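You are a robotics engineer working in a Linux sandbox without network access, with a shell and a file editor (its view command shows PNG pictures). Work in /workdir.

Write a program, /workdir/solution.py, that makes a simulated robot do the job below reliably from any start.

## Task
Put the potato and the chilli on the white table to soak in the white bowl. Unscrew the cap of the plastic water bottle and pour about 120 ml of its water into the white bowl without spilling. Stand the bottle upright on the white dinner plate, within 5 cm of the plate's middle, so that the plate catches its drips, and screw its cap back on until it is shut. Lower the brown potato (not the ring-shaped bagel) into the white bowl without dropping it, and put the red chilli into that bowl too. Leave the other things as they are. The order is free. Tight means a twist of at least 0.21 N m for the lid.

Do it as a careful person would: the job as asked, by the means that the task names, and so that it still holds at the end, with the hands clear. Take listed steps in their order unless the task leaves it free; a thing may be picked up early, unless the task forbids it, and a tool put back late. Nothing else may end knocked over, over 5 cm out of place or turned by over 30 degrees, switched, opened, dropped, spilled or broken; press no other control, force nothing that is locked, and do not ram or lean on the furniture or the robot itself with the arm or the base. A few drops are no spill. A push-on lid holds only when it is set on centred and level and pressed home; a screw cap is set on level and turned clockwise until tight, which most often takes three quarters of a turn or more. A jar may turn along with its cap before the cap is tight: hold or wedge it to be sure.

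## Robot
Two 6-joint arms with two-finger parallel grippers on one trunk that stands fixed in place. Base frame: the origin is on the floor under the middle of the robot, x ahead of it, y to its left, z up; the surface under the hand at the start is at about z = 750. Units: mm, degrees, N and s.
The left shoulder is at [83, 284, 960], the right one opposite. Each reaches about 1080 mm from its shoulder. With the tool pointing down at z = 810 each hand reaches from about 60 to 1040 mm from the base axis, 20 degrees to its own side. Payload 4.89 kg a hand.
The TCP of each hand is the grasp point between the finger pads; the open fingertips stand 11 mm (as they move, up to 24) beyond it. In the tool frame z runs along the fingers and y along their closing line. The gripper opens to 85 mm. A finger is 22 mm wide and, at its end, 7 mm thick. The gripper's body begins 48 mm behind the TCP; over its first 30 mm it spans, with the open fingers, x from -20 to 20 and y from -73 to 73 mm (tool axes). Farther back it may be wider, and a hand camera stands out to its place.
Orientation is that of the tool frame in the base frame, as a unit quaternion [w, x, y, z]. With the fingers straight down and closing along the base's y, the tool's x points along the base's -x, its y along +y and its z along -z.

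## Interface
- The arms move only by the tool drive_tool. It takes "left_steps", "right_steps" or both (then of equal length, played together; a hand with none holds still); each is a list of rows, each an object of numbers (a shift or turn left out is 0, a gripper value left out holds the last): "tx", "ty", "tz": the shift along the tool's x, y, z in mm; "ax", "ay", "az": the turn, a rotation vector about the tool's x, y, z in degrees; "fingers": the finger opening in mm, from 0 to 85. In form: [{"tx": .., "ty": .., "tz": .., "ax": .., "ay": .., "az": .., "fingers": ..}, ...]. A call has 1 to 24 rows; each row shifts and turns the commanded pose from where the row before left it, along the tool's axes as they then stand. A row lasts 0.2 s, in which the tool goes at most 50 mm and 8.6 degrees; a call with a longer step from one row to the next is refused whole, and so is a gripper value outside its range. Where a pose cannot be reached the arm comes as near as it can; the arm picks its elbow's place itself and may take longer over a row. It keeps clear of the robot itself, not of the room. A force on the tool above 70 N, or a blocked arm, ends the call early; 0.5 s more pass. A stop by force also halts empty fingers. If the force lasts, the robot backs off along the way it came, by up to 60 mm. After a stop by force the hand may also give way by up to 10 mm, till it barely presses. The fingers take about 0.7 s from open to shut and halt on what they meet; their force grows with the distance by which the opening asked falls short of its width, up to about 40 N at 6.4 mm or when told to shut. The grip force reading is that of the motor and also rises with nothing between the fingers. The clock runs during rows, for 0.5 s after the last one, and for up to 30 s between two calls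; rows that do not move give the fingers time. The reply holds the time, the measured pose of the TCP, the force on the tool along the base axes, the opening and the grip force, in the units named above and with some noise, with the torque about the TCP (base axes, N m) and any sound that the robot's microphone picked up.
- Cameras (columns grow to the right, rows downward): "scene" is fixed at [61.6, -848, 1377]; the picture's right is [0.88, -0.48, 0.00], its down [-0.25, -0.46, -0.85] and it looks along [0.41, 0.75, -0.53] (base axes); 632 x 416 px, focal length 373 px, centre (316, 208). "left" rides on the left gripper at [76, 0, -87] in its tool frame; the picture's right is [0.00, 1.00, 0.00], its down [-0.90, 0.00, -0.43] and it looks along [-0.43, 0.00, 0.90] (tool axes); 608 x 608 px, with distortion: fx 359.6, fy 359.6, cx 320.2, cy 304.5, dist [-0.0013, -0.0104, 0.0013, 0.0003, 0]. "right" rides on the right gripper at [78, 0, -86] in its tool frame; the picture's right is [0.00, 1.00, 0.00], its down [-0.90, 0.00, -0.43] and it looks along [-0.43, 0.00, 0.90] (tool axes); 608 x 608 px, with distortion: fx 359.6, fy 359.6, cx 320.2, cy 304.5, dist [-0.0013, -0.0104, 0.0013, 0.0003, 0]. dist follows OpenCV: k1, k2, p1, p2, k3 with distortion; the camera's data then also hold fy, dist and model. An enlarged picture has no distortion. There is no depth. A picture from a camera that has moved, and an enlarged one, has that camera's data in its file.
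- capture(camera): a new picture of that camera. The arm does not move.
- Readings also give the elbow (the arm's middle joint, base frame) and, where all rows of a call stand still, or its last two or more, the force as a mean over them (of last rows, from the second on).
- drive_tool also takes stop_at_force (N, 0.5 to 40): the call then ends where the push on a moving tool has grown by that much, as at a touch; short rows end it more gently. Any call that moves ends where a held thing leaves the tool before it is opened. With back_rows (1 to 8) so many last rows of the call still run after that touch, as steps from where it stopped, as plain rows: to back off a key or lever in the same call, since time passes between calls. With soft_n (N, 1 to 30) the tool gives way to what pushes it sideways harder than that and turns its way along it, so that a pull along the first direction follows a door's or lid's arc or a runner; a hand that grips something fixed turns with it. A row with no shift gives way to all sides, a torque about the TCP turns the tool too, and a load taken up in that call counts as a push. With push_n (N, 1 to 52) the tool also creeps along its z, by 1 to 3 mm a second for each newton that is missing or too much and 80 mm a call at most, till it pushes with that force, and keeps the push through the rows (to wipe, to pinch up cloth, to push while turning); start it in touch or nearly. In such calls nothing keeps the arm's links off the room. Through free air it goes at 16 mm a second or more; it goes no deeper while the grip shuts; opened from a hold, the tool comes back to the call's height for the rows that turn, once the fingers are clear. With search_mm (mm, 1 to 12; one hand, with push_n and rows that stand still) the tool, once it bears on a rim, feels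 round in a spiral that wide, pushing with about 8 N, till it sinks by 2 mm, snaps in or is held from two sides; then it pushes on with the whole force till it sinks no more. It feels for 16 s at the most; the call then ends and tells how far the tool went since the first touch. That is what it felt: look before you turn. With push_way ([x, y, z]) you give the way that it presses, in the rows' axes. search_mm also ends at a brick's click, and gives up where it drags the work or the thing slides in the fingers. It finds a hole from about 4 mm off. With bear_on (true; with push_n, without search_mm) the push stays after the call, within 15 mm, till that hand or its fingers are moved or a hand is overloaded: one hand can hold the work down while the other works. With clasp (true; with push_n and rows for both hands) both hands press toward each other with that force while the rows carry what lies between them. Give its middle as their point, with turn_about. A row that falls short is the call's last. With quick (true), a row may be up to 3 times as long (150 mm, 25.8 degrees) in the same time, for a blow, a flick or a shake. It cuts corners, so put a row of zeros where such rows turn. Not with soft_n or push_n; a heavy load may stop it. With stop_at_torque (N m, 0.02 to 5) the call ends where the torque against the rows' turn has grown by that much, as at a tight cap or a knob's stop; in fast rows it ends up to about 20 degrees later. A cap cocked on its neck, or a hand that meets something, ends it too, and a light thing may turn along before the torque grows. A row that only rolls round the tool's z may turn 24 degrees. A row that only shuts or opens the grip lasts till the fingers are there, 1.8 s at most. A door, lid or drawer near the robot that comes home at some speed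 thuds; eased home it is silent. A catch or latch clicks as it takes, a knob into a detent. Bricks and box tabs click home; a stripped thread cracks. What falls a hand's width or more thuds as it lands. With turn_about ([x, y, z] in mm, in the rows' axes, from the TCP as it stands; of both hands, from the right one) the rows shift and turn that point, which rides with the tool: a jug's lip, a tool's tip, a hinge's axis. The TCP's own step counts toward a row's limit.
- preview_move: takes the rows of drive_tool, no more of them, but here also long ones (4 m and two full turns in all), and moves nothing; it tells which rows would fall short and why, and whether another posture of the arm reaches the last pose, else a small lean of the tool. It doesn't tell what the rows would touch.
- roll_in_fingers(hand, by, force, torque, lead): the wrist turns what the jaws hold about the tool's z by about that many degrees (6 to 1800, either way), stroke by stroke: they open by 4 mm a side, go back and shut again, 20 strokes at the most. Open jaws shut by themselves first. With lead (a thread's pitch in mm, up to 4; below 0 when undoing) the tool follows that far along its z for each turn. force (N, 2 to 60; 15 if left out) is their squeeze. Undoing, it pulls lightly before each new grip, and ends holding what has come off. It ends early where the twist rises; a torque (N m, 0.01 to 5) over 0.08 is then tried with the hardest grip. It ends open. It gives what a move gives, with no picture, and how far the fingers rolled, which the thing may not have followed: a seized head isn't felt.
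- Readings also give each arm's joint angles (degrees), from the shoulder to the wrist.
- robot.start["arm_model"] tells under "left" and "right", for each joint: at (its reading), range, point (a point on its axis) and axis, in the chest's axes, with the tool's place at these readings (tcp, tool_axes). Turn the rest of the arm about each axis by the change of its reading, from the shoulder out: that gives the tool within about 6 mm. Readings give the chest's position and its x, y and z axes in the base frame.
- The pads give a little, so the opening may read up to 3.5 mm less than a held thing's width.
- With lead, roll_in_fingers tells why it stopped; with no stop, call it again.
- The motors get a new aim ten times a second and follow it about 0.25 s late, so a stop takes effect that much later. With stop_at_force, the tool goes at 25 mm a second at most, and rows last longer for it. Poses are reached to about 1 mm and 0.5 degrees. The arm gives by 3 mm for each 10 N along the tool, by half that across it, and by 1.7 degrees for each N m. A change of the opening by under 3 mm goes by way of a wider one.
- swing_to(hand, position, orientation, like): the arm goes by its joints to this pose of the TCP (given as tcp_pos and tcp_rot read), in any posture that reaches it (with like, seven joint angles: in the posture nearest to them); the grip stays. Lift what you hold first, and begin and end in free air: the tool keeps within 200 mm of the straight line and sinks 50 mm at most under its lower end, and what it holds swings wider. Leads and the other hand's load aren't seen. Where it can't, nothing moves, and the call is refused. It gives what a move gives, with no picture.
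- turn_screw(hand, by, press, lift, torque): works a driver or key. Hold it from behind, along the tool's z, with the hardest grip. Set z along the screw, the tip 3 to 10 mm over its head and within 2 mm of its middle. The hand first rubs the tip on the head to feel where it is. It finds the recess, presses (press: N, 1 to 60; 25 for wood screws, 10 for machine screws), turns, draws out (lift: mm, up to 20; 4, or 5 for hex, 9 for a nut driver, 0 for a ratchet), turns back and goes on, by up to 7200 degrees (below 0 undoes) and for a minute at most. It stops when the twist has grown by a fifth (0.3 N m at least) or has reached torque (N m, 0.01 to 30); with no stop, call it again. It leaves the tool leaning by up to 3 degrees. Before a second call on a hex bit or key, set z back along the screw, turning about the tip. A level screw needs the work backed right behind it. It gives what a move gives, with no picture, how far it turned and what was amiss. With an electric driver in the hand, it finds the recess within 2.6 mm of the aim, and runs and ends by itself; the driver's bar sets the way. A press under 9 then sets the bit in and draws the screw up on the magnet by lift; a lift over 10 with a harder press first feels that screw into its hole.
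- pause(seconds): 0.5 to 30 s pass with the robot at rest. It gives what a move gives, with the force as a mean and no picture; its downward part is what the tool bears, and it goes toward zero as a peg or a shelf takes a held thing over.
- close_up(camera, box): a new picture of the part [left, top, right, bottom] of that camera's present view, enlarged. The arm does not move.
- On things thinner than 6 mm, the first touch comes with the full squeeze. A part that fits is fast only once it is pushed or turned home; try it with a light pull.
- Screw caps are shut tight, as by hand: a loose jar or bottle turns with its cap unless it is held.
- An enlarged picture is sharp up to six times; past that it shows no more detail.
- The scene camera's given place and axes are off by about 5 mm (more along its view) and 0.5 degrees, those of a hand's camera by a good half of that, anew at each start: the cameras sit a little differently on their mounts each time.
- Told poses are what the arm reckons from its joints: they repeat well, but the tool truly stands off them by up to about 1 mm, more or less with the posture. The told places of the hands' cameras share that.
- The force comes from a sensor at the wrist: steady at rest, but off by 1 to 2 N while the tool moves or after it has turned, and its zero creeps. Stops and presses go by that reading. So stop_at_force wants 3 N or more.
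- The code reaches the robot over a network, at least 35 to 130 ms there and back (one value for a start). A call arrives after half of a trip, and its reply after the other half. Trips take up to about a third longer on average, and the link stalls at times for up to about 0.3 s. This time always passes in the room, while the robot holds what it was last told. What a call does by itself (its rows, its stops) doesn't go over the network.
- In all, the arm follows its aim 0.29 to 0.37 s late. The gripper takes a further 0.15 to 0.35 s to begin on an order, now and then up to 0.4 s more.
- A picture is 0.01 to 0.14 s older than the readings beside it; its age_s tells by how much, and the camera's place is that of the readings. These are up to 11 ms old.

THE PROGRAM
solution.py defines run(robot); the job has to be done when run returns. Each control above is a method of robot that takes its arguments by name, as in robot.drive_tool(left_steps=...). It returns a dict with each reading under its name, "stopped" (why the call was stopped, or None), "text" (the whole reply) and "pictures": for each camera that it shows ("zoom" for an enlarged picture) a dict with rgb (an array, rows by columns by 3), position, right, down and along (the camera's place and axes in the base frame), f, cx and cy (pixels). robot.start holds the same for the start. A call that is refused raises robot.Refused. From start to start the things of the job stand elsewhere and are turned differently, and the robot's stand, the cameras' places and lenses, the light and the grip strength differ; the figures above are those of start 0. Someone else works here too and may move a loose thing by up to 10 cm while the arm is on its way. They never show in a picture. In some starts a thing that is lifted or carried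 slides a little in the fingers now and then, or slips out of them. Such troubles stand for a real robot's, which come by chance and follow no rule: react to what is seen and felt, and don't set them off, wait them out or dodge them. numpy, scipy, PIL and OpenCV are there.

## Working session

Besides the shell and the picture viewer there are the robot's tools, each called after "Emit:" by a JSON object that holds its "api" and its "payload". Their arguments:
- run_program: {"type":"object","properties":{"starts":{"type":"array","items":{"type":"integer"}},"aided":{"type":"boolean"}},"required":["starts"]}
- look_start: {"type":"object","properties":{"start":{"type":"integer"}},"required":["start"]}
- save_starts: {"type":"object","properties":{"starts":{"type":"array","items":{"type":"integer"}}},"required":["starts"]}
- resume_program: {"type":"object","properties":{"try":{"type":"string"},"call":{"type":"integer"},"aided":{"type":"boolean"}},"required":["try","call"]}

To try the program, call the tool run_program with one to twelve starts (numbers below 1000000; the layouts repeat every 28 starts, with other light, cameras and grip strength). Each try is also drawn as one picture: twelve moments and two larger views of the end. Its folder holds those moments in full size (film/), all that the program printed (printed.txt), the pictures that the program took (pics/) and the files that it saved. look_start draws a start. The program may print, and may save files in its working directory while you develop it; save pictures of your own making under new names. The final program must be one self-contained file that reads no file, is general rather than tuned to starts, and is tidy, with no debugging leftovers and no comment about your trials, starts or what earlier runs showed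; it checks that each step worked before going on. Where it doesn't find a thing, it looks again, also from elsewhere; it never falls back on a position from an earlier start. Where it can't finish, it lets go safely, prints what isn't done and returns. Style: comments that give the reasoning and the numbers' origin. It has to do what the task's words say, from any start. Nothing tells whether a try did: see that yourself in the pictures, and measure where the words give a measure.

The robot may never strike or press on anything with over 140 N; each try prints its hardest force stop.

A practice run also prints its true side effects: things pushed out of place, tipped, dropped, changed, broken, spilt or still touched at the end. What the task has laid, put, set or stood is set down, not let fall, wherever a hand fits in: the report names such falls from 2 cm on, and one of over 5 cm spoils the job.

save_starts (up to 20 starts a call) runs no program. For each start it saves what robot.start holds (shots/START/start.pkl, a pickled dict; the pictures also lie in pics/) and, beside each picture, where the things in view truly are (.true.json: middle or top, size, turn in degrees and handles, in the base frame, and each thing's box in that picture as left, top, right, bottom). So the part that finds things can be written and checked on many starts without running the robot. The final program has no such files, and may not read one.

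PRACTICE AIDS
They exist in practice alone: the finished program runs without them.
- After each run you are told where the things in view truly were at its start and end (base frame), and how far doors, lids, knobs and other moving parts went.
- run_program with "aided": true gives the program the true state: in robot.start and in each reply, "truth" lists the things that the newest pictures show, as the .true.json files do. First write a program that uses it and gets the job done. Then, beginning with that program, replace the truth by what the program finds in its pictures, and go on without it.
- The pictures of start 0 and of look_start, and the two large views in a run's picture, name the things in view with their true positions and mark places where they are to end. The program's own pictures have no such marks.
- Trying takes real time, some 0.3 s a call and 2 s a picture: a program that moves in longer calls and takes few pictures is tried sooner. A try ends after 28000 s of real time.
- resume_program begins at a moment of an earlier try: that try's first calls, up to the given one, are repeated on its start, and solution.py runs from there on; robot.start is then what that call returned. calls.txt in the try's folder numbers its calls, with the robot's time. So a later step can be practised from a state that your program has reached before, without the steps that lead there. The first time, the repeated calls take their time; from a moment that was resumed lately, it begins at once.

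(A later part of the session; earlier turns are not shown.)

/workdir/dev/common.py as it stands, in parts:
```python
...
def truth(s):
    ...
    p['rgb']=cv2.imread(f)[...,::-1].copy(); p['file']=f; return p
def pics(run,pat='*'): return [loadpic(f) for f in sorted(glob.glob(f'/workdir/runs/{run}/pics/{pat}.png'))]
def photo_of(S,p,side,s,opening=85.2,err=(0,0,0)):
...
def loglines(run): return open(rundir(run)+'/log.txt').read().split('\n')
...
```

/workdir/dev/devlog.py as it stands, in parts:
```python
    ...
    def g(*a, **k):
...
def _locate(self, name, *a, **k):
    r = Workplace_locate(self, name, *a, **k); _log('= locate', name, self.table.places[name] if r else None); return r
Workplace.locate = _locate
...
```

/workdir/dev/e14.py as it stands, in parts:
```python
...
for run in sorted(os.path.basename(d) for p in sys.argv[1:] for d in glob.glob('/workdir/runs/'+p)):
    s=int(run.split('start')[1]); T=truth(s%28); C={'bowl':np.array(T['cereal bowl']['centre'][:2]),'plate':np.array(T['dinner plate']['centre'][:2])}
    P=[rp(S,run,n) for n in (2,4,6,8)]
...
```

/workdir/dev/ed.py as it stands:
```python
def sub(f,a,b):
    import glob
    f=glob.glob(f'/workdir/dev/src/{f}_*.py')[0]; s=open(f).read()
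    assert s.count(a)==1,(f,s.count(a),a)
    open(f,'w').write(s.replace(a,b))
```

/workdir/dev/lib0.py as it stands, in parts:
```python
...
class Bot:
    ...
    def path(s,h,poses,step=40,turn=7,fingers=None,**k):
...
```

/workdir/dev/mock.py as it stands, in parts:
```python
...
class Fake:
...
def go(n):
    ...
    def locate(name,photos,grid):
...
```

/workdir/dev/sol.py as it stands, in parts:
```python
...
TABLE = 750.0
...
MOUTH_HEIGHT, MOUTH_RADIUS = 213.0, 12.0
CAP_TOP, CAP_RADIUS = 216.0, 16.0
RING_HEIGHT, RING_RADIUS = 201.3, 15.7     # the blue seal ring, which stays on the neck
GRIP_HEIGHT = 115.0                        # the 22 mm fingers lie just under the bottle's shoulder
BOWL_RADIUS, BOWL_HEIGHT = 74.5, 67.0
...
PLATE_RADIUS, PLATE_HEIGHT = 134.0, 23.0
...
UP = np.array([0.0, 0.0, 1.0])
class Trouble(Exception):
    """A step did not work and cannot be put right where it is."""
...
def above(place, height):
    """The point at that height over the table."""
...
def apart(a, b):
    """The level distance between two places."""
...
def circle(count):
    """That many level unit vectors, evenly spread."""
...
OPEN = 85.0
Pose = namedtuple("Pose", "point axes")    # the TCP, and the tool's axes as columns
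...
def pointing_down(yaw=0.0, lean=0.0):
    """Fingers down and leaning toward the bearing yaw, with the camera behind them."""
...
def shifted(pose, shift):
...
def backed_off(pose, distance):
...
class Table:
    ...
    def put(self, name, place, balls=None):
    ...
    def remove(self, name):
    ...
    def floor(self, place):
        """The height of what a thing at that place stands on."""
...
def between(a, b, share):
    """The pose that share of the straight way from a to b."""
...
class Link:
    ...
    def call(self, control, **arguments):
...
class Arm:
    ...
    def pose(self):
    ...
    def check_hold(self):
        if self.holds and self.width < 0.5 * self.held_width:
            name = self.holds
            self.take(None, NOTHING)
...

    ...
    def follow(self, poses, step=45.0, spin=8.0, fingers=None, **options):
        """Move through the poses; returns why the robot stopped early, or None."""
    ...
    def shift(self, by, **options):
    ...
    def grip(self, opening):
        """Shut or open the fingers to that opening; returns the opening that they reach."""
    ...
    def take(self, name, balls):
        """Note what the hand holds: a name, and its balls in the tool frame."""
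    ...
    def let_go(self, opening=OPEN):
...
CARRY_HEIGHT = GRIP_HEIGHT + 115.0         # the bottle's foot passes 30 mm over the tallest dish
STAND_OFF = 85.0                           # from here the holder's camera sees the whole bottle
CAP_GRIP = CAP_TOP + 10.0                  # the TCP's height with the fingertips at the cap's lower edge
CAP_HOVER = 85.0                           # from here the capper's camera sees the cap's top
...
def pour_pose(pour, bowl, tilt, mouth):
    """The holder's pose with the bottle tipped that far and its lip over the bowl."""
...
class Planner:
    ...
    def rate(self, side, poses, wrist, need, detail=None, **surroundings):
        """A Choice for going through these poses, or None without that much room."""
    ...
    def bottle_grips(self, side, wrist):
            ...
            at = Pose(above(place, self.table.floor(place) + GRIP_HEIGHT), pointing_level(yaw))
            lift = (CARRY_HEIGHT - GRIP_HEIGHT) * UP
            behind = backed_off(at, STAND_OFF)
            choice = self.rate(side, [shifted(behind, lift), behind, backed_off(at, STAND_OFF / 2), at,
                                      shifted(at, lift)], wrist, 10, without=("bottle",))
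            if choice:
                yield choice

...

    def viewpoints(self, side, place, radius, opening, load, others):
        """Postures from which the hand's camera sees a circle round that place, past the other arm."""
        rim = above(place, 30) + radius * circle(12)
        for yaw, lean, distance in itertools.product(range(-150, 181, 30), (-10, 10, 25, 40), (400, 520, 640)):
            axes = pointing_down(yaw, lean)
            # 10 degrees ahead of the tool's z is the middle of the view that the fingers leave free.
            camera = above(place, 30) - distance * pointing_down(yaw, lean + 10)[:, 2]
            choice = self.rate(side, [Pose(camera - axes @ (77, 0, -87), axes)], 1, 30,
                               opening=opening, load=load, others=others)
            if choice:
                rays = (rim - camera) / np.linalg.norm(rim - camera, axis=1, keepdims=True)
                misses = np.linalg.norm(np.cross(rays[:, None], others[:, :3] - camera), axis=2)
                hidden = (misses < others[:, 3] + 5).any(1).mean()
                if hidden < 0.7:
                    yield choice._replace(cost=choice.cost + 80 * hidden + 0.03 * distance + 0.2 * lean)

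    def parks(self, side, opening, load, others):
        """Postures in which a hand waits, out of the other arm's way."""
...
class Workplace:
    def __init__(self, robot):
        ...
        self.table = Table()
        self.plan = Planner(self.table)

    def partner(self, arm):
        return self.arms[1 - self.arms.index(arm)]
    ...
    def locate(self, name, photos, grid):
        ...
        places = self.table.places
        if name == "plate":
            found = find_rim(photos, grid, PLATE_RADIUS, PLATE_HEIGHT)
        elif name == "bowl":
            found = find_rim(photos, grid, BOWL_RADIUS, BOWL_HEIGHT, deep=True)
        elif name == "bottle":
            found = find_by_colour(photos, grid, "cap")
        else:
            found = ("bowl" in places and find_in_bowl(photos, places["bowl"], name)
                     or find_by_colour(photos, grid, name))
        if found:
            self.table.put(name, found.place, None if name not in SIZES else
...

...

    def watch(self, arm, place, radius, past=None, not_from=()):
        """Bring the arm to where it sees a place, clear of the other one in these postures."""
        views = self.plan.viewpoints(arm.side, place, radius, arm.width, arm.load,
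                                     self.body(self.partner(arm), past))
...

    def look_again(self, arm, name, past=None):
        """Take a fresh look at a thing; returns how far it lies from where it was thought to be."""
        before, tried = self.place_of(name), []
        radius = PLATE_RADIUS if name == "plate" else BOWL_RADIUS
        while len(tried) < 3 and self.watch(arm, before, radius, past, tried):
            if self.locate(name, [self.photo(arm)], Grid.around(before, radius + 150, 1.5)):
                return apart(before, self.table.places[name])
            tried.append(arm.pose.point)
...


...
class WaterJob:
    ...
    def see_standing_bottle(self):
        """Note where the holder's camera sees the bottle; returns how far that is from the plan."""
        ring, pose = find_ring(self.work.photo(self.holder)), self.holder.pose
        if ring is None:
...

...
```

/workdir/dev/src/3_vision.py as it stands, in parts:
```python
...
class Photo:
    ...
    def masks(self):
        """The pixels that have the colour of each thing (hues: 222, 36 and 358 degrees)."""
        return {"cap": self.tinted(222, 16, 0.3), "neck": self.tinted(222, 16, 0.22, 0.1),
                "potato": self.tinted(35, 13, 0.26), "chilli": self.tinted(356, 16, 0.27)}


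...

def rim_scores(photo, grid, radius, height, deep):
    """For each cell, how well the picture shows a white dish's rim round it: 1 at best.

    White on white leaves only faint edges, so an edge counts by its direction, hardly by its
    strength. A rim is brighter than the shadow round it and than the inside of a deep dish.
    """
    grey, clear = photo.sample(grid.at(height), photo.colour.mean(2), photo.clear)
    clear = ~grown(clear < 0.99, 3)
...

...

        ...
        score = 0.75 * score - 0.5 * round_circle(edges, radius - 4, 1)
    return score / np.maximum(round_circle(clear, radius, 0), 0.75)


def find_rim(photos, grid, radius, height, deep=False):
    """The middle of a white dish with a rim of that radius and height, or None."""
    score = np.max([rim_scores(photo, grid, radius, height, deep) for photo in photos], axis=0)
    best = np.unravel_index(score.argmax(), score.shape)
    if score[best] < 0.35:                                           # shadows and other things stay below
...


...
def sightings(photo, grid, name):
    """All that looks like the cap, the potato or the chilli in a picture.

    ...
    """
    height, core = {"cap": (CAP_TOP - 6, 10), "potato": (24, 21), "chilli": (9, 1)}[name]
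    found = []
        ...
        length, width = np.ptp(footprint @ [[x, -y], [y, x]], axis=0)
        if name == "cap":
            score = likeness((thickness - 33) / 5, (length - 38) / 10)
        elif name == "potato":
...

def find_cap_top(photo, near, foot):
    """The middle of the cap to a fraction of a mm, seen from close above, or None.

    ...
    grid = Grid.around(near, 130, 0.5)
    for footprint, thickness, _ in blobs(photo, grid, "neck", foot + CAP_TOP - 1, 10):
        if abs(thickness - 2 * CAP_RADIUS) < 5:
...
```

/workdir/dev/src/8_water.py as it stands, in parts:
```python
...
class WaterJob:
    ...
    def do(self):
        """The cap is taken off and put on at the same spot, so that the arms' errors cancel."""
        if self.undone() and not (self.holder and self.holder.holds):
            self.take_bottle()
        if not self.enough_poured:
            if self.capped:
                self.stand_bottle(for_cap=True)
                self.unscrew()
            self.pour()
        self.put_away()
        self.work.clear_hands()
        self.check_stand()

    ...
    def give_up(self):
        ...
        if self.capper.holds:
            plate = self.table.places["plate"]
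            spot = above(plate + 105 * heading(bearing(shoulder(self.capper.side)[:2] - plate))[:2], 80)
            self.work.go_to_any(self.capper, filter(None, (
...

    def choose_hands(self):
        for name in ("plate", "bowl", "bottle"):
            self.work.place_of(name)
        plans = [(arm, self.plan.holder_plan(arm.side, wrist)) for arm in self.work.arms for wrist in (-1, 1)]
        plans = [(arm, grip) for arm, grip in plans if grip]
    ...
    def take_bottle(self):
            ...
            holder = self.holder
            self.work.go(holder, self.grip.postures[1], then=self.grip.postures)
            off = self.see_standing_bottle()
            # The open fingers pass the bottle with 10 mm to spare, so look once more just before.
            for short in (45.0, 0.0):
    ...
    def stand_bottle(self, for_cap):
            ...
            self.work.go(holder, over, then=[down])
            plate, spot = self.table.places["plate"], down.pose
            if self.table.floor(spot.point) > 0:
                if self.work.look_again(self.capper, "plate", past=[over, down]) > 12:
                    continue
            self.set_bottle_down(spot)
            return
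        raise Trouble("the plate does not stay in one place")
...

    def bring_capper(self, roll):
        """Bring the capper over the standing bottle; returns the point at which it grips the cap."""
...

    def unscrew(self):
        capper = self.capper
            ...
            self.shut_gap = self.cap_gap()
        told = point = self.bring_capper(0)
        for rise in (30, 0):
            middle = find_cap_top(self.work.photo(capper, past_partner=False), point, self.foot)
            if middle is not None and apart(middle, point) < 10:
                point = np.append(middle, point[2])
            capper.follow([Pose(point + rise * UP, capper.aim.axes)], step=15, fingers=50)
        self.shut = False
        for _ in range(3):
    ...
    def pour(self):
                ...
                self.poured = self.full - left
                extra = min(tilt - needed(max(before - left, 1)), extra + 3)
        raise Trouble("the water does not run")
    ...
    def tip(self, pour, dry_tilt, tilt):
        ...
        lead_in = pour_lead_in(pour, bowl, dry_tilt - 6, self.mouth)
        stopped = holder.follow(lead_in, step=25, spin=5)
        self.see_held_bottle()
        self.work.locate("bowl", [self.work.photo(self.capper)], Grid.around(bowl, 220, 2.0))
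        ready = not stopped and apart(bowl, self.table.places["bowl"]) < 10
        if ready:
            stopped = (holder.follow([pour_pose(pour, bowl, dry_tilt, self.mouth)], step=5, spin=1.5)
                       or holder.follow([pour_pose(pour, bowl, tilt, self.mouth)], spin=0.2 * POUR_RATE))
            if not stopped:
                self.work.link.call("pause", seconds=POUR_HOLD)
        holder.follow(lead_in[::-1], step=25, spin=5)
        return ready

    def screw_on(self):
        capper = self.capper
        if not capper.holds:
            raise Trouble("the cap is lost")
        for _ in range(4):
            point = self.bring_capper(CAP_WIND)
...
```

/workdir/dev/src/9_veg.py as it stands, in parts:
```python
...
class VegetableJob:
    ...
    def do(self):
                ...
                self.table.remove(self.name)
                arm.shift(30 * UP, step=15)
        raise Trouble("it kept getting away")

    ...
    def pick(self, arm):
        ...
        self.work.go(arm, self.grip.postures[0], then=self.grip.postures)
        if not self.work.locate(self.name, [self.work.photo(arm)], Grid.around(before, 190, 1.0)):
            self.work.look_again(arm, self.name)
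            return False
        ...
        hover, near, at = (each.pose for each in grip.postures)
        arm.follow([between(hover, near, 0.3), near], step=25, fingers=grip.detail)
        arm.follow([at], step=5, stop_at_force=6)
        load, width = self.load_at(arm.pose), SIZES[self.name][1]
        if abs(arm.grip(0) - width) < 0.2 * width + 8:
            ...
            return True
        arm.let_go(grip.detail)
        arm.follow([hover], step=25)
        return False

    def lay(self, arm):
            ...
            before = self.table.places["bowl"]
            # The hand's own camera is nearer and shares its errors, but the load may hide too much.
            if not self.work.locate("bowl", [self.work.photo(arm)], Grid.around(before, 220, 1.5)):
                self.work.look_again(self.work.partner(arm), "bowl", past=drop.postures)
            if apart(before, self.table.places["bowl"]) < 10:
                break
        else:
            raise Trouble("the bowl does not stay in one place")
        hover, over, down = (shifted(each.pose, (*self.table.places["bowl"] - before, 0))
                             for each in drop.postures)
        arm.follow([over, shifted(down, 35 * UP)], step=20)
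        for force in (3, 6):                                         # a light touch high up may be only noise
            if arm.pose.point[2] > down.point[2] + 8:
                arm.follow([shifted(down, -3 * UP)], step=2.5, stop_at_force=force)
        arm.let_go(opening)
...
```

View /workdir/view/s2.png

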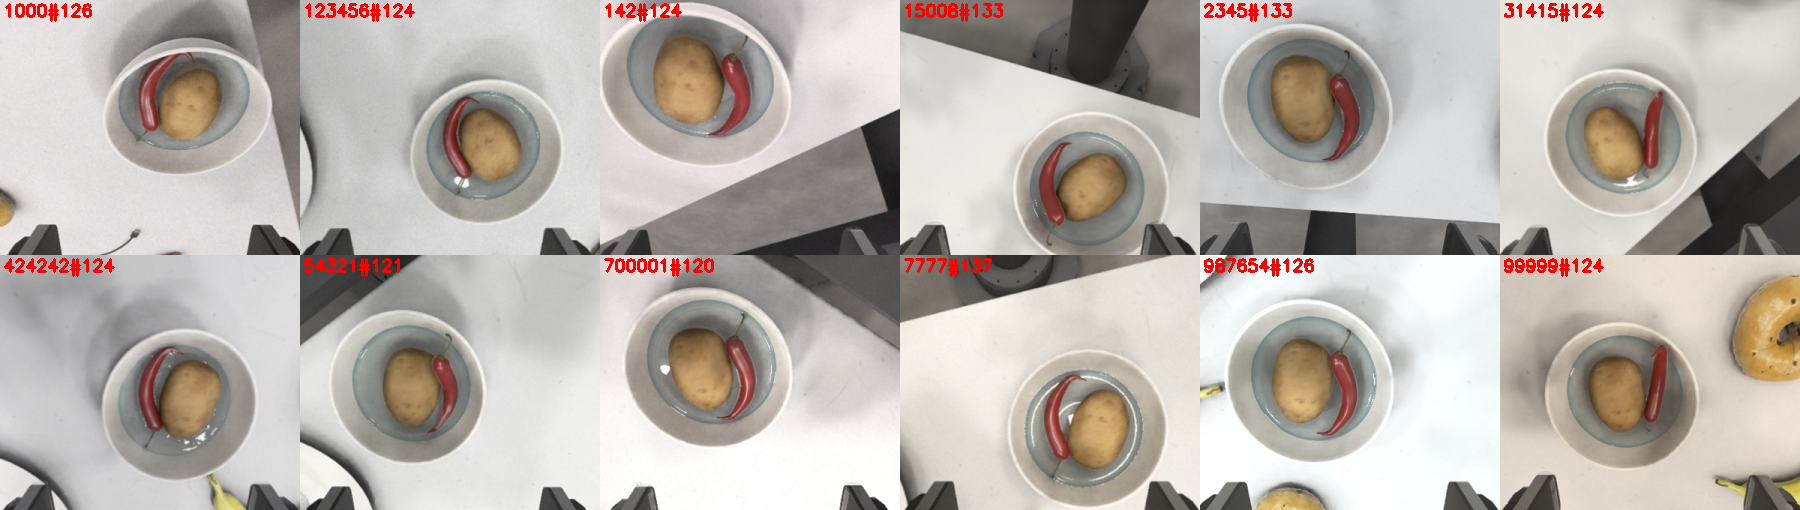

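```bash
cd /workdir/dev && cat > tr.py <<'E'
from common import *
import sys,re
vec=lambda l:np.array(l[l.index('[')+1:l.index(']')].split(),float)
for run in sorted(os.path.basename(d) for p in sys.argv[1:] for d in glob.glob('/workdir/runs/'+p)):
    L=[l.strip() for l in loglines(run)]; o=''
    T=truth(int(run[9:])%28)
    for n,m in (('plate','dinner plate'),('bowl','cereal bowl'),('potato','potato'),('chilli','chilli'),('bottle','lid')):
        v=[vec(l) for l in L if l.startswith('= locate '+n) and '[' in l]
        if n in('potato','chilli'): v=v[:-1]
        e=max(np.linalg.norm(x-T[m]['centre'][:2]) for x in v)
        if e>14: o+=f' {n} {e:.0f}'
    r=np.array([vec(l) for l in L if l.startswith('= find_ring') and '[' in l][3:])
    if np.ptp(r[:,0])>1.8: o+=' ring '+' '.join(f'{x:.0f}' for x in r[:,0])
    last={}
    for l in L:
        m=re.match(r'#(\d+) \w+ ([lr]).* g([\d.]+)/([\d.]+)',l)
        if m:
            w,f=float(m[3]),float(m[4])
            if f>15 and m[2] in last and last[m[2]][1]>15 and (abs(w-last[m[2]][0])>1 or abs(f-last[m[2]][1])>4): o+=f' #{m[1]} {last[m[2]]}->{w,f}'
            last[m[2]]=(w,f)
    if o: print(run,o)
E
python tr.py '009*' '01*'
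```

```text
009_start100  ring 86 84 84 84 84 84 84 84 84 84 84 84 84
009_start101  ring 87 84 84 84 84 84 84 85 84 84 84 84 84
009_start102  ring 86 85 84 84 83 83 83 84 84 83 84 84 84
009_start105  ring 85 85 85 85 85 85 85 86 85 85 85 85 84 85 83 83
009_start106  ring 84 83 83 83 83 83 83 84 83 83 83 83 84 84 81 82
009_start107  ring 85 83 83 83 83 83 83 82 83 83 84 84 84
009_start108  ring 87 86 86 86 86 86 85 86 85 85 85 85 85 84 84 84
009_start109  ring 85 83 83 83 83 83 83 83 83 83 82 83 83
010_start113  ring 86 83 83 83 84 84 84 84 84 84 83 84 84 84 85 85 85
010_start114  bowl 27 ring 86 84 84 84 84 84 84 84 84 84 84 84 84 84 85 85 84
010_start116  ring 86 84 84 84 84 84 84 84 84 84 84 84 84 84 84 85 84
010_start117  ring 86 85 85 85 85 84 85 84 84 84 84 84 85 84 86 86 85
010_start118  ring 85 83 83 83 83 83 83 83 83 83 82 83 83 83 83 83 83
010_start119  bowl 53 ring 85 84 83 83 83 83 83 83 83 83 83 83 83 84 84 84 84
010_start121  ring 87 87 87 87 87 87 87 86 87 87 87 87 87 87 87 87 87 84 84 85
010_start123  bowl 122 ring 86 84 84 84 84 84 84 83 84 84 83 84 84 84 84 84 83
010_start124  ring 84 84 84 84 84 84 84 85 84 84 85 84 84 84 84 84 84 82 82 83
010_start125  ring 84 84 84 84 84 84 84 83 84 84 84 84 84 84 84 84 85 85 84 84 82 82 82
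010_start127  ring 84 84 84 84 84 84 84 84 83 84 84 84 84 83 83 84 84 81 81 82
010_start135  ring 86 84 84 84 84 84 84 84 84 84 84 84 84 84 84 84 84 84 84 84
011_start1000  ring 86 84 84 84 84 84 84 84 84 84 84 84 84 84 84 83 83
011_start123456  ring 86 84 84 84 84 84 84 83 84 84 84 84 84 84 84 84 82
011_start142  ring 86 84 84 84 84 84 84 84 84 84 84 84 84 84 84 84 83
011_start15008  ring 84 84 84 84 84 84 84 85 84 84 85 84 84 84 84 84 84 83 82 82
011_start2345  ring 85 84 84 84 84 84 84 85 84 84 85 84 84 85 84 85 85 83 83 83
011_start31415  ring 85 84 84 84 84 84 84 84 84 84 84 84 84 84 84 84 83
011_start424242  ring 85 84 83 83 83 83 83 82 83 83 82 83 83 83 83 83 84
011_start54321  ring 87 85 85 85 85 85 86 84 86 86 84 85 86 85 85 85 85
011_start700001  ring 86 84 84 84 84 84 84 83 83 83 83 84 84 83 83 83 83
011_start7777  ring 85 85 85 85 85 85 85 85 85 86 86 86 85 85 85 85 85 83 83 82
011_start987654  ring 85 84 84 84 84 84 84 83 84 84 83 84 84 84 84 84 84
011_start99999  ring 86 83 84 84 84 84 84 83 84 84 83 84 83 83 84 84 84
```

```bash
cd /workdir/dev && cp -r src src_011 && python - <<'E'
from ed import sub
# ---- vision
sub(3,'def rim_scores(photo, grid, radius, height, deep):','def rim_scores(photo, grid, radius, height, deep, enough):')
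sub(3,'''than the inside of a deep dish.
    """''','''than the inside of a deep dish.
    A rim counts in full if at least the share enough of it is in view.
    """''')
sub(3,'round_circle(clear, radius, 0), 0.75)','round_circle(clear, radius, 0), enough)')
sub(3,'''def find_rim(photos, grid, radius, height, deep=False):
    """The middle of a white dish with a rim of that radius and height, or None."""
    score = np.max([rim_scores(photo, grid, radius, height, deep) for photo in photos], axis=0)
''','''def find_rim(photos, grid, name, expected):
    """The middle of the bowl or the plate, or None. Where it is expected, less of its rim will do."""
    enough = 0.75 if expected is None else np.interp(
        np.linalg.norm(grid.places - expected, axis=2), (15, 40), (0.4, 0.75))
    score = np.max([rim_scores(photo, grid, *RIMS[name], name == "bowl", enough)
                    for photo in photos], axis=0)
''')
sub(1,'''
SIZES =''','''RIMS = {"bowl": (BOWL_RADIUS, BOWL_HEIGHT), "plate": (PLATE_RADIUS, PLATE_HEIGHT)}

SIZES =''')
sub(1,'CAP_TOP, CAP_RADIUS = 216.0, 16.0','CAP_TOP, CAP_TALL, CAP_RADIUS = 216.0, 13.0, 16.0')
sub(3,'''        return {"cap": self.tinted(222, 16, 0.3), "neck": self.tinted(222, 16, 0.22, 0.1),
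''','''        blue = self.tinted(222, 16, 0.22, 0.1)
        return {"bottle": blue, "cap": blue,
''')
s=open('src/3_vision.py').read().replace('"neck"','"cap"'); open('src/3_vision.py','w').write(s)
sub(3,'"""All that looks like the cap, the potato or the chilli in a picture.','"""All that looks like the bottle\'s blue top, the lying cap, the potato or the chilli.')
sub(3,'''{"cap": (CAP_TOP - 6, 10), "potato": (24, 21), "chilli": (9, 1)}[name]''','''{"bottle": (CAP_TOP - 6, 10), "cap": (CAP_TALL - 4, 10),
                    "potato": (24, 21), "chilli": (9, 1)}[name]''')
sub(3,'''        if name == "cap":
''','''        if name in ("bottle", "cap"):
''')
# ---- workplace
sub(7,'''        if name == "plate":
            found = find_rim(photos, grid, PLATE_RADIUS, PLATE_HEIGHT)
        elif name == "bowl":
            found = find_rim(photos, grid, BOWL_RADIUS, BOWL_HEIGHT, deep=True)
        elif name == "bottle":
            found = find_by_colour(photos, grid, "cap")
        else:
            found = ("bowl" in places and find_in_bowl(photos, places["bowl"], name)
                     or find_by_colour(photos, grid, name))
''','''        if name in RIMS:
            found = find_rim(photos, grid, name, places.get(name))
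        else:
            found = (name in SIZES and "bowl" in places and find_in_bowl(photos, places["bowl"], name)
                     or find_by_colour(photos, grid, name))
''')
sub(7,'''        self.plan = Planner(self.table)
''','''        self.plan = Planner(self.table)
        self.doubted = {}                  # by name: the place at which a glance last missed a thing
''')
sub(7,'''    def look_again(self, arm''','''    def glance(self, arm, name):
        """Look for a thing near its place, from where the hand is; tells whether it is seen."""
        reach = 150 + RIMS.get(name, (40,))[0]                       # it may have been moved by 100 mm
        grid = Grid.around(self.table.places[name], reach, 1.5 if name in RIMS else 1.0)
        return self.locate(name, [self.photo(arm)], grid)

    def still_there(self, arm, name, limit=10.0):
        """Whether a glance finds that a thing has stayed put. One that is not seen is doubted once;
        if a proper look then finds it at the same place, it was only hidden."""
        before = self.table.places[name]
        if self.glance(arm, name):
            return apart(before, self.table.places[name]) < limit
        earlier, self.doubted[name] = self.doubted.get(name), before
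        return earlier is not None and apart(earlier, before) < limit

    def look_again(self, arm''')
sub(7,'''        """Take a fresh look at a thing; returns''','''        """Go and take a proper look at a thing; returns''')
sub(7,'''            if self.locate(name, [self.photo(arm)], Grid.around(before, radius + 150, 1.5)):
''','''            if self.glance(arm, name):
''')
sub(7,'''        radius = PLATE_RADIUS if name == "plate" else BOWL_RADIUS
        while len(tried) < 3 and self.watch(arm, before, radius, past, tried):
''','''        radius = PLATE_RADIUS if name == "plate" else BOWL_RADIUS
        point = above(before, CAP_TOP if name == "bottle" else 30)
        while len(tried) < 3 and self.watch(arm, point, radius, past, tried):
''')
sub(7,'''    def watch(self, arm, place, radius, past=None, not_from=()):
        """Bring the arm to where it sees a place, clear of the other one in these postures."""
        views = self.plan.viewpoints(arm.side, place, radius,''','''    def watch(self, arm, middle, radius, past, not_from):
        """Bring the arm to where it sees a circle, clear of the other one in the postures past."""
        views = self.plan.viewpoints(arm.side, middle, radius,''')
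# ---- planner
sub(6,'''    def viewpoints(self, side, place, radius, opening, load, others):
        """Postures from which the hand's camera sees a circle round that place, past the other arm."""
        rim = above(place, 30) + radius * circle(12)
''','''    def loose_cap_grips(self, side, place):
        """Ways to take the cap from a place, or to lay it there: over it, and at it."""
        point = above(place, self.table.floor(place) + CAP_TALL + 1 + CAP_GRIP - CAP_TOP)
        for yaw in range(0, 360, 30):
            at = Pose(point, pointing_down(yaw))
            choice = self.rate(side, [backed_off(at, CAP_HOVER), at], 1, -3, opening=45)
            if choice:
                yield choice

    def risk(self, pose, load):
        """The cost of waiting with a load where it would be lost if it fell."""
        over_table = np.sum(np.linalg.norm(self.table.cells - pose.point[:2], axis=1) < 48) > 100
        return 40 * (len(load) > 0 and (not over_table or apart(pose.point, self.table.places["bowl"]) < 110))

    def viewpoints(self, side, middle, radius, opening, load, others):
        """Postures from which the hand's camera sees a level circle, past the other arm."""
        rim = middle + radius * circle(12)
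''')
sub(6,'camera = above(place, 30) - distance','camera = middle - distance')
sub(6,'''                    yield choice._replace(cost=choice.cost + 80 * hidden + 0.03 * distance + 0.2 * lean)
''','''                    yield choice._replace(cost=choice.cost + 80 * hidden + 0.03 * distance + 0.2 * lean
                                          + self.risk(choice.postures[0].pose, load))
''')
sub(6,'''                               opening=opening, load=load, others=others)
            if choice:
                yield choice

    def route''','''                               opening=opening, load=load, others=others)
            if choice:
                yield choice._replace(cost=choice.cost + self.risk(choice.postures[0].pose, load))

    def route''')
sub(6,'''STAND_OFF = 85.0 ''','''OVER_BOTTLE = CAP_TOP + 84.0               # a level hand reaches 63 mm under its TCP
STAND_OFF = 85.0 ''')
sub(6,'''            lift = (CARRY_HEIGHT - GRIP_HEIGHT) * UP
            behind = backed_off(at, STAND_OFF)
            choice = self.rate(side, [shifted(behind, lift), behind, backed_off(at, STAND_OFF / 2), at,
                                      shifted(at, lift)], wrist, 10, without=("bottle",))
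''','''            behind = backed_off(at, STAND_OFF)
            poses = [shifted(behind, (OVER_BOTTLE - GRIP_HEIGHT) * UP), behind, between(behind, at, 0.5),
                     at, shifted(at, (CARRY_HEIGHT - GRIP_HEIGHT) * UP)]
            choice = self.rate(side, poses, wrist, 10, without=("bottle",))
''')
# ---- water
sub(8,'''            self.work.go(holder, self.grip.postures[1], then=self.grip.postures)
            off = self.see_standing_bottle()
''','''            self.work.go(holder, self.grip.postures[0], then=self.grip.postures)
            if not self.work.still_there(holder, "bottle", 20):
                self.work.look_again(self.capper, "bottle")
                continue
            holder.follow([self.grip.postures[1].pose], step=25)
            off = self.see_standing_bottle()
''')
sub(8,'''        if self.undone() and not (self.holder and self.holder.holds):
            self.take_bottle()
''','''        if self.holder and not self.holder.holds and self.holder.width < 70:
            self.free_slipped_bottle()
        if self.undone() and not (self.holder and self.holder.holds):
            self.take_bottle()
        if not (self.capped or self.capper.holds):
            attempt(self.fetch_cap)
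''')
sub(8,'''                self.unscrew()
            self.screw_on()
''','''                self.unscrew()
            elif not self.capper.holds:
                self.fetch_cap()
            self.screw_on()
''')
sub(8,'''        if not capper.holds:
            raise Trouble("the cap is lost")
''','')
s=open('src/8_water.py').read()
a=s.index('            plate = self.table.places["plate"]\n            spot = above(plate + 105'); b=s.index('    def choose_hands')
s=s[:a]+'''            spots = self.table.places["plate"] + 110 * circle(6)[:, :2]
            if self.work.go_to_any(self.capper, [grip for spot in spots for grip in
                                                 self.plan.loose_cap_grips(self.capper.side, spot)]):
                self.capper.shift(-(CAP_HOVER + 5) * UP, step=3, stop_at_force=4)
                self.capper.let_go(45)
                self.capper.shift(CAP_HOVER * UP)

'''+s[b:]
open('src/8_water.py','w').write(s)
sub(8,'''for arm in self.work.arms for wrist in (-1, 1)]''','''
                 for arm in self.work.arms if not arm.holds for wrist in (-1, 1)]''')
sub(8,'wrist)) \n','wrist))\n')
sub(8,'''            plate, spot = self.table.places["plate"], down.pose
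            if self.table.floor(spot.point) > 0:
                if self.work.look_again(self.capper, "plate", past=[over, down]) > 12:
                    continue
            self.set_bottle_down(spot)
''','''            if self.table.floor(down.pose.point) > 0:
                if self.work.look_again(self.capper, "plate", past=[over, down]) > 12:
                    continue
                holder.follow([shifted(down.pose, 45 * UP)], step=20)
                if not self.work.still_there(self.capper, "plate"):
                    continue
            self.set_bottle_down(down.pose)
''')
sub(8,'''    def bring_capper(self, roll):''','''    def free_slipped_bottle(self):
        """The fingers may have caught the bottle by its neck: it has to stand before they open."""
        holder = self.holder
        self.on_plate = False
        if holder.width > 10:
            holder.follow([Pose(above(holder.aim.point, GRIP_HEIGHT), holder.aim.axes)],
                          step=3, stop_at_force=4)
        self.release_bottle()

    def bring_capper(self, roll):''')
sub(8,'''    def unscrew(self):''','''    def come_down_on_cap(self, point):
        """Bring the open capper down to about that point, correcting twice by the cap's outline."""
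        capper, top = self.capper, point[2] - TABLE - CAP_GRIP + CAP_TOP
        for rise in (30, 0):
            middle = find_cap_top(self.work.photo(capper, past_partner=False), point, top)
            if middle is not None and apart(middle, point) < 15:
                point = np.append(middle, point[2])
            capper.follow([Pose(point + rise * UP, capper.aim.axes)], step=15, fingers=48)

    def fetch_cap(self):
        """Pick the cap up from where it fell."""
        capper = self.capper
        capper.grip(OPEN)
        place = self.work.place_of("cap")
        self.table.remove("cap")
        if not self.work.go_to_any(capper, self.plan.loose_cap_grips(capper.side, place)):
            raise Trouble("the fallen cap is out of reach")
        self.come_down_on_cap(capper.aim.point - CAP_HOVER * UP)
        if abs(capper.grip(20) - 2 * CAP_RADIUS) < 3:
            capper.take("cap", HELD_CAP)
        else:
            capper.grip(48)
        capper.shift(CAP_HOVER * UP, step=15)
        if not capper.holds:
            raise Trouble("the fallen cap could not be gripped")

    def unscrew(self):''')
sub(8,'''        told = point = self.bring_capper(0)
        for rise in (30, 0):
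            middle = find_cap_top(self.work.photo(capper, past_partner=False), point, self.foot)
            if middle is not None and apart(middle, point) < 10:
                point = np.append(middle, point[2])
            capper.follow([Pose(point + rise * UP, capper.aim.axes)], step=15, fingers=50)
''','''        told = self.bring_capper(0)
        self.come_down_on_cap(told)
''')
sub(3,'''def find_cap_top(photo, near, foot):
    """The middle of the cap to a fraction of a mm, seen from close above, or None.''','''def find_cap_top(photo, near, height):
    """The middle of the cap, whose top is at that height, seen from close above, or None.''')
sub(3,'foot + CAP_TOP - 1, 10','height - 1, 10')
sub(8,'''        stopped = holder.follow(lead_in, step=25, spin=5)
        self.see_held_bottle()
        self.work.locate("bowl", [self.work.photo(self.capper)], Grid.around(bowl, 220, 2.0))
        ready = not stopped and apart(bowl, self.table.places["bowl"]) < 10
        if ready:
            stopped = (holder.follow([pour_pose(pour, bowl, dry_tilt, self.mouth)], step=5, spin=1.5)
                       or holder.follow([pour_pose(pour, bowl, tilt, self.mouth)], spin=0.2 * POUR_RATE))
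            if not stopped:
                self.work.link.call("pause", seconds=POUR_HOLD)
        holder.follow(lead_in[::-1], step=25, spin=5)
        return ready
''','''        # The bowl is checked before the hand sinks below its rim, and before the water runs.
        for first, last in ((0, 4), (4, 5)):
            if (holder.follow(lead_in[first:last], step=25, spin=5)
                    or not self.work.still_there(self.capper, "bowl")):
                holder.follow(lead_in[last - 2::-1], step=25, spin=5)
                return False
        self.see_held_bottle()
        stopped = (holder.follow([pour_pose(pour, bowl, dry_tilt, self.mouth)], step=5, spin=1.5)
                   or holder.follow([pour_pose(pour, bowl, tilt, self.mouth)], spin=0.2 * POUR_RATE))
        if not stopped:
            self.work.link.call("pause", seconds=POUR_HOLD)
        holder.follow(lead_in[::-1], step=25, spin=5)
        return True
''')
sub(8,'''extra = min(tilt - needed(max(before - left, 1)), extra + 3)''','''off = tilt - needed(max(before - left, 1))
                extra += min(0.7 * (off - extra), 3)                 # a part of the error is chance''')
sub(5,'''        if self.holds and self.width < 0.5 * self.held_width:
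''','''        """A potato may roll in the fingers and be held yet; the bottle is not, once it narrows."""
        if self.holds and self.width < (0.88 if self.holds == "bottle" else 0.5) * self.held_width:
''')
# ---- vegetables
sub(9,'''        if not self.work.locate(self.name, [self.work.photo(arm)], Grid.around(before, 190, 1.0)):
''','''        if not self.work.glance(arm, self.name):
''')
sub(9,'''        arm.follow([between(hover, near, 0.3), near], step=25, fingers=grip.detail)
        arm.follow([at], step=5, stop_at_force=6)
''','''        arm.follow([between(hover, near, 0.5)], step=25)
        if not self.work.still_there(arm, self.name, 6):
            return False
        arm.follow([near], step=12, fingers=grip.detail)
        arm.follow([at], step=5, stop_at_force=6)
''')
sub(9,'''        arm.let_go(grip.detail)
        arm.follow([hover], step=25)
        return False''','''        arm.let_go(grip.detail)
        arm.follow([hover], step=25)
        arm.grip(OPEN)
        return False''')
sub(9,'''                arm.shift(30 * UP, step=15)
''','''                arm.follow([backed_off(arm.aim, 60)], step=15)
                arm.grip(OPEN)
''')
s=open('src/9_veg.py').read()
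a=s.index("            # The hand's own camera is nearer"); b=s.index('        for force in (3, 6)')
s=s[:a]+'''            # The hand's own camera is nearer and shares its errors, but the load may hide too much.
            if not self.work.glance(arm, "bowl"):
                self.work.look_again(self.work.partner(arm), "bowl", past=drop.postures)
            if apart(before, self.table.places["bowl"]) < 10:
                hover, over, down = (shifted(each.pose, (*self.table.places["bowl"] - before, 0))
                                     for each in drop.postures)
                arm.follow([over], step=20)
                if self.work.still_there(arm, "bowl"):
                    break
        else:
            raise Trouble("the bowl does not stay in one place")
        arm.follow([shifted(down, 35 * UP)], step=12)
'''+s[b:]
open('src/9_veg.py','w').write(s)
E
./build.sh; (python mock.py "range(0,28,2)" > m0.txt & python mock.py "range(1,28,2)" > m1.txt; wait); sort -n m0.txt m1.txt | awk '{printf "%s %s %s %s %s| ", $1,$2,$3,$(NF-2),$NF}';  grep FAIL m?.txt
```

```text
0 right t=163 0 48| 1 left t=146 0 46| 2 left t=153 2 38| 3 left t=153 0 46| 4 left t=155 2 48| 5 left t=153 0 46| 6 left t=157 2 47| 7 left t=159 2 48| 8 right t=161 0 46| 9 left t=173 2 48| 10 left t=157 2 47| 11 left t=161 2 48| 12 right t=178 2 45| 13 right t=173 2 37| 14 left t=156 2 48| 15 right t=159 0 46| 16 left t=154 2 48| 17 left t=163 2 48| 18 left t=162 2 48| 19 left t=153 2 48| 20 left t=158 2 48| 21 right t=174 2 45| 22 right t=174 2 35| 23 left t=162 2 48| 24 left t=156 2 48| 25 left t=159 2 47| 26 left t=160 2 24| 27 left t=155 2 45| 
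```

```bash
cd /workdir/dev && ls src && wc -l src/* && cat build.sh && cat src/1_* src/2_*
```

```text
1_head.py
2_robot.py
3_vision.py
4_table.py
5_arm.py
6_plan.py
7_work.py
8_water.py
9_veg.py
    99 src/1_head.py
   135 src/2_robot.py
   430 src/3_vision.py
   165 src/4_table.py
   157 src/5_arm.py
   339 src/6_plan.py
   185 src/7_work.py
   380 src/8_water.py
   147 src/9_veg.py
  2037 total
#!/bin/bash
cd /workdir/dev; cat src/*.py > sol.py
if [ "$1" = final ]; then cp sol.py ../solution.py; elif [ -n "$1" ]; then cat sol.py devlog.py "$@" > ../solution.py; fi
"""Put a potato and a chilli to soak: pour water from a bottle into a bowl, then add them.

One hand (the holder) takes the bottle from the side and keeps it until it stands, shut again,
on the plate. The other hand (the capper) unscrews the cap from above, keeps it during the pour
and screws it back on. The water is measured by its level in the bottle. Then the potato is
lowered into the bowl a little to one side, and the chilli into the water beside it.

Everything is found with the hand cameras, and is looked at again just before it is used.
Units are mm, degrees, N and ml; places are in the base frame unless the tool frame is named.
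"""
import itertools
from collections import namedtuple
from functools import cached_property, lru_cache, partial

import cv2
import numpy as np
from scipy import ndimage
from scipy.signal import fftconvolve
from scipy.spatial import cKDTree
from scipy.spatial.transform import Rotation

# ---------------------------------------------------------------------------------------------
# The job and its things. Sizes are those of the things themselves; heights count from the foot.
# ---------------------------------------------------------------------------------------------
TABLE = 750.0
POUR_ML = 120.0

BOTTLE_PROFILE = ((0, 27), (10, 32), (130, 32), (148, 28), (168, 22), (186, 15), (213, 14))
WATER_PROFILE = ((3, 26), (11, 31.2), (130, 31.2), (148, 27.5), (168, 21.5), (190, 13), (195, 11),
                 (213, 11))                # (height, radius) of the bottle's outside and inside
MOUTH_HEIGHT, MOUTH_RADIUS = 213.0, 12.0
CAP_TOP, CAP_TALL, CAP_RADIUS = 216.0, 13.0, 16.0
RING_HEIGHT, RING_RADIUS = 201.3, 15.7     # the blue seal ring, which stays on the neck
GRIP_HEIGHT = 115.0                        # the 22 mm fingers lie just under the bottle's shoulder

BOWL_RADIUS, BOWL_HEIGHT = 74.5, 67.0
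BOWL_INSIDE = ((0, 9), (28, 10), (45, 17), (57, 29), (66, 48), (71, 68))      # (radius, height)
BOWL_OUTSIDE = ((75, 67), (70, 47), (60, 27), (48, 14), (34, 0))
WATER_LINE = 35.0                          # about where things lie or float in the filled bowl
PLATE_RADIUS, PLATE_HEIGHT = 134.0, 23.0
PLATE_TOP = ((0, 8), (72, 8), (90, 19), (135, 25))                            # (radius, height)
RIMS = {"bowl": (BOWL_RADIUS, BOWL_HEIGHT), "plate": (PLATE_RADIUS, PLATE_HEIGHT)}

SIZES = {"potato": (85.0, 61.0, 48.0), "chilli": (92.0, 18.0, 18.0)}          # without the stalk

UP = np.array([0.0, 0.0, 1.0])


class Trouble(Exception):
    """A step did not work and cannot be put right where it is."""


class Slipped(Trouble):
    """A held thing has left the fingers."""


class NotAllowed(Trouble):
    """The robot has refused a call, and nothing has moved."""


def turn(axis, degrees):
    """The matrix of a turn about the x, y or z axis."""
    c, s = np.cos(np.radians(degrees)), np.sin(np.radians(degrees))
    if axis == "x":
        return np.array([[1, 0, 0], [0, c, -s], [0, s, c]])
    if axis == "y":
        return np.array([[c, 0, s], [0, 1, 0], [-s, 0, c]])
    return np.array([[c, -s, 0], [s, c, 0], [0, 0, 1]])


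def heading(degrees):
    """The level unit vector of that bearing."""
    return turn("z", degrees)[:, 0]


def bearing(vector):
    return np.degrees(np.arctan2(vector[1], vector[0]))


def above(place, height):
    """The point at that height over the table."""
    return np.array([place[0], place[1], TABLE + height])


def apart(a, b):
    """The level distance between two places."""
    return float(np.hypot(a[0] - b[0], a[1] - b[1]))


def angle_between(axes_a, axes_b):
    return float(np.degrees(np.arccos(np.clip((np.trace(axes_a.T @ axes_b) - 1) / 2, -1, 1))))


def circle(count):
    """That many level unit vectors, evenly spread."""
    angles = np.arange(count) * 2 * np.pi / count
    return np.stack([np.cos(angles), np.sin(angles), 0 * angles], axis=1)


# ---------------------------------------------------------------------------------------------
# The robot's build. Lengths and ranges are those of robot.start["arm_model"], with every joint
# turned back to zero; the left arm is the mirror image of the right one.
# ---------------------------------------------------------------------------------------------
SIDES = ("left", "right")
MIRROR = {"left": np.diag([1.0, -1.0, 1.0]), "right": np.eye(3)}
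SHOULDER = np.array([60.0, -420.0, 960.0])
UPPER_ARM, FOREARM, SIDE_STEP, WRIST_LINK, HAND_LENGTH = 425.0, 392.0, 134.0, 100.0, 242.0
TOOL_AT_ZERO = np.array([[-1.0, 0, 0], [0, 0, 1], [0, 1, 0]])
JOINT_RANGES = np.array([[-170, 170], [-95, 112], [2, 164], [-66, 273], [-170, 170], [-175, 175]])
OPEN = 85.0

Pose = namedtuple("Pose", "point axes")    # the TCP, and the tool's axes as columns


def other(side):
    return "right" if side == "left" else "left"


def shoulder(side):
    return MIRROR[side] @ SHOULDER


def pointing_down(yaw=0.0, lean=0.0):
    """Fingers down and leaning toward the bearing yaw, with the camera behind them."""
    return turn("z", yaw) @ turn("y", 180 - lean)


def pointing_level(yaw):
    """Fingers level along the bearing yaw, with the camera on top."""
    return pointing_down(yaw, 90) @ turn("z", 180)


def shifted(pose, shift):
    return Pose(pose.point + shift, pose.axes)


def backed_off(pose, distance):
    return shifted(pose, -distance * pose.axes[:, 2])


def solve_joints(side, pose, wrist):
    """The six joint angles for a pose, elbow up, or None. wrist is the fifth angle's sign."""
    mirror = MIRROR[side]
    axes = mirror @ pose.axes @ mirror
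    centre = mirror @ pose.point - HAND_LENGTH * axes[:, 2] - SHOULDER
    out = np.hypot(centre[0], centre[1])
    if out <= SIDE_STEP:
        return None
    pan = bearing(centre) - np.degrees(np.arcsin(SIDE_STEP / out))
    centre, axes = turn("z", -pan) @ centre, turn("z", -pan) @ axes
    yaw = wrist * np.degrees(np.arccos(np.clip(axes[1, 2], -1, 1)))
    slope = np.degrees(np.arctan2(-wrist * axes[0, 2], -wrist * axes[2, 2]))
    rest = turn("x", yaw) @ turn("y", -slope) @ axes @ TOOL_AT_ZERO.T
    x, _, z = centre - WRIST_LINK * turn("y", slope)[:, 0]
    cosine = (x * x + z * z - UPPER_ARM ** 2 - FOREARM ** 2) / (2 * UPPER_ARM * FOREARM)
    if abs(cosine) > 1:
        return None
    bend = np.arccos(cosine)
    lift = np.degrees(np.arctan2(x, z)
                      - np.arctan2(FOREARM * np.sin(bend), UPPER_ARM + FOREARM * cosine))
    pitch = (lift + np.degrees(bend) - slope - JOINT_RANGES[3, 0]) % 360 + JOINT_RANGES[3, 0]
    joints = np.array([pan, lift, np.degrees(bend), pitch, yaw, bearing((rest[0, 0], rest[0, 2]))])
    return joints if joint_room(joints) > 0 else None


def joint_room(joints):
    """How far the joint nearest to an end of its range is from it."""
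    return min(np.min(joints - JOINT_RANGES[:, 0]), np.min(JOINT_RANGES[:, 1] - joints))


def arm_chain(side, joints):
    """The tool's pose, and the arm's links as (start, end, radius), from the base outward."""
    pan, lift, bend, pitch, yaw, roll = joints
    plane = turn("z", pan)
    across = plane[:, 1]
    elbow = SHOULDER + UPPER_ARM * plane @ turn("y", lift)[:, 2]
    wrist = elbow + FOREARM * plane @ turn("y", lift + bend)[:, 2]
    frame = plane @ turn("y", lift + bend - pitch)
    centre = wrist + SIDE_STEP * across + WRIST_LINK * frame[:, 0]
    axes = frame @ turn("x", -yaw) @ turn("y", roll) @ TOOL_AT_ZERO
    beside = SIDE_STEP * across
    links = [(SHOULDER - 130 * UP, SHOULDER, 70), (SHOULDER, SHOULDER + beside, 70),
             (SHOULDER + beside, elbow + beside, 58), (elbow + beside, elbow, 66),
             (elbow, wrist, 44), (wrist - 15 * across, wrist + beside, 44),
             (wrist + beside - 20 * frame[:, 0], centre, 43)]
    mirror = MIRROR[side]
    return (Pose(mirror @ (centre + HAND_LENGTH * axes[:, 2]), mirror @ axes @ mirror),
            [(mirror @ start, mirror @ end, radius) for start, end, radius in links])


def fingertip_reach(opening):
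    """How far the fingertips stand beyond the TCP: they swing on links 57.5 mm long."""
    return np.sqrt(57.5 ** 2 - (opening / 2 - 5.7) ** 2) - 33.0


@lru_cache(maxsize=None)
def hand_balls(opening):
    """Balls (x, y, z, radius) in the tool frame that cover the hand at that opening."""
    half, tip = opening / 2, fingertip_reach(opening)
    pivot = (half + 7.5, tip - 44.5)
    heel = (half + 25.5, tip - 51)
    swing = np.arcsin(37 / 57.5) - np.arcsin((half - 5.7) / 57.5)
    knuckle = (30.6 + 31.7 * np.cos(swing - 0.12), -83.5 + 31.7 * np.sin(swing - 0.12))
    # The bars of a finger's linkage: two ends (y, z), half the thickness, half the width.
    bars = [((half + 4, tip - 4), (half + 4, tip - 34), 4, 11),
            ((half + 9, tip - 17), (half + 11, tip - 42), 6, 11),
            (pivot, heel, 8, 14), (heel, knuckle, 7, 14), (knuckle, (30.6, -83.5), 8, 14),
            (pivot, (13.2, -77.5), 8, 19)]
    balls = [(x, sign * y, z, radius)
             for start, end, radius, width in bars
             for y, z in np.linspace(start, end, int(apart(start, end) / (1.4 * radius)) + 2)
             for sign in (-1, 1) for x in (radius - width, width - radius)]
    balls += [(0, sign * (half + 4), tip - 4, 4) for sign in (-1, 1)]
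    balls += [(0, 0, z, 41) for z in range(-105, -280, -28)]         # body and last joint
    balls += [(83, 0, -100, 24), (55, 0, -110, 12), (-40, 0, -104, 23)]   # camera, stalk, socket
    return np.array(balls)


def placed(balls, pose):
    """Balls of the tool frame in the base frame."""
    return np.column_stack([pose.point + balls[:, :3] @ pose.axes.T, balls[:, 3]])


def link_balls(links):
    return np.array([(*point, radius) for start, end, radius in links for point in
                     np.linspace(start, end, int(np.linalg.norm(end - start) / 40) + 2)])


def gap(balls_a, balls_b):
    """The least distance between two sets of balls."""
    between = np.linalg.norm(balls_a[:, None, :3] - balls_b[None, :, :3], axis=2)
    return float(np.min(between - balls_a[:, 3:] - balls_b[:, 3]))
```

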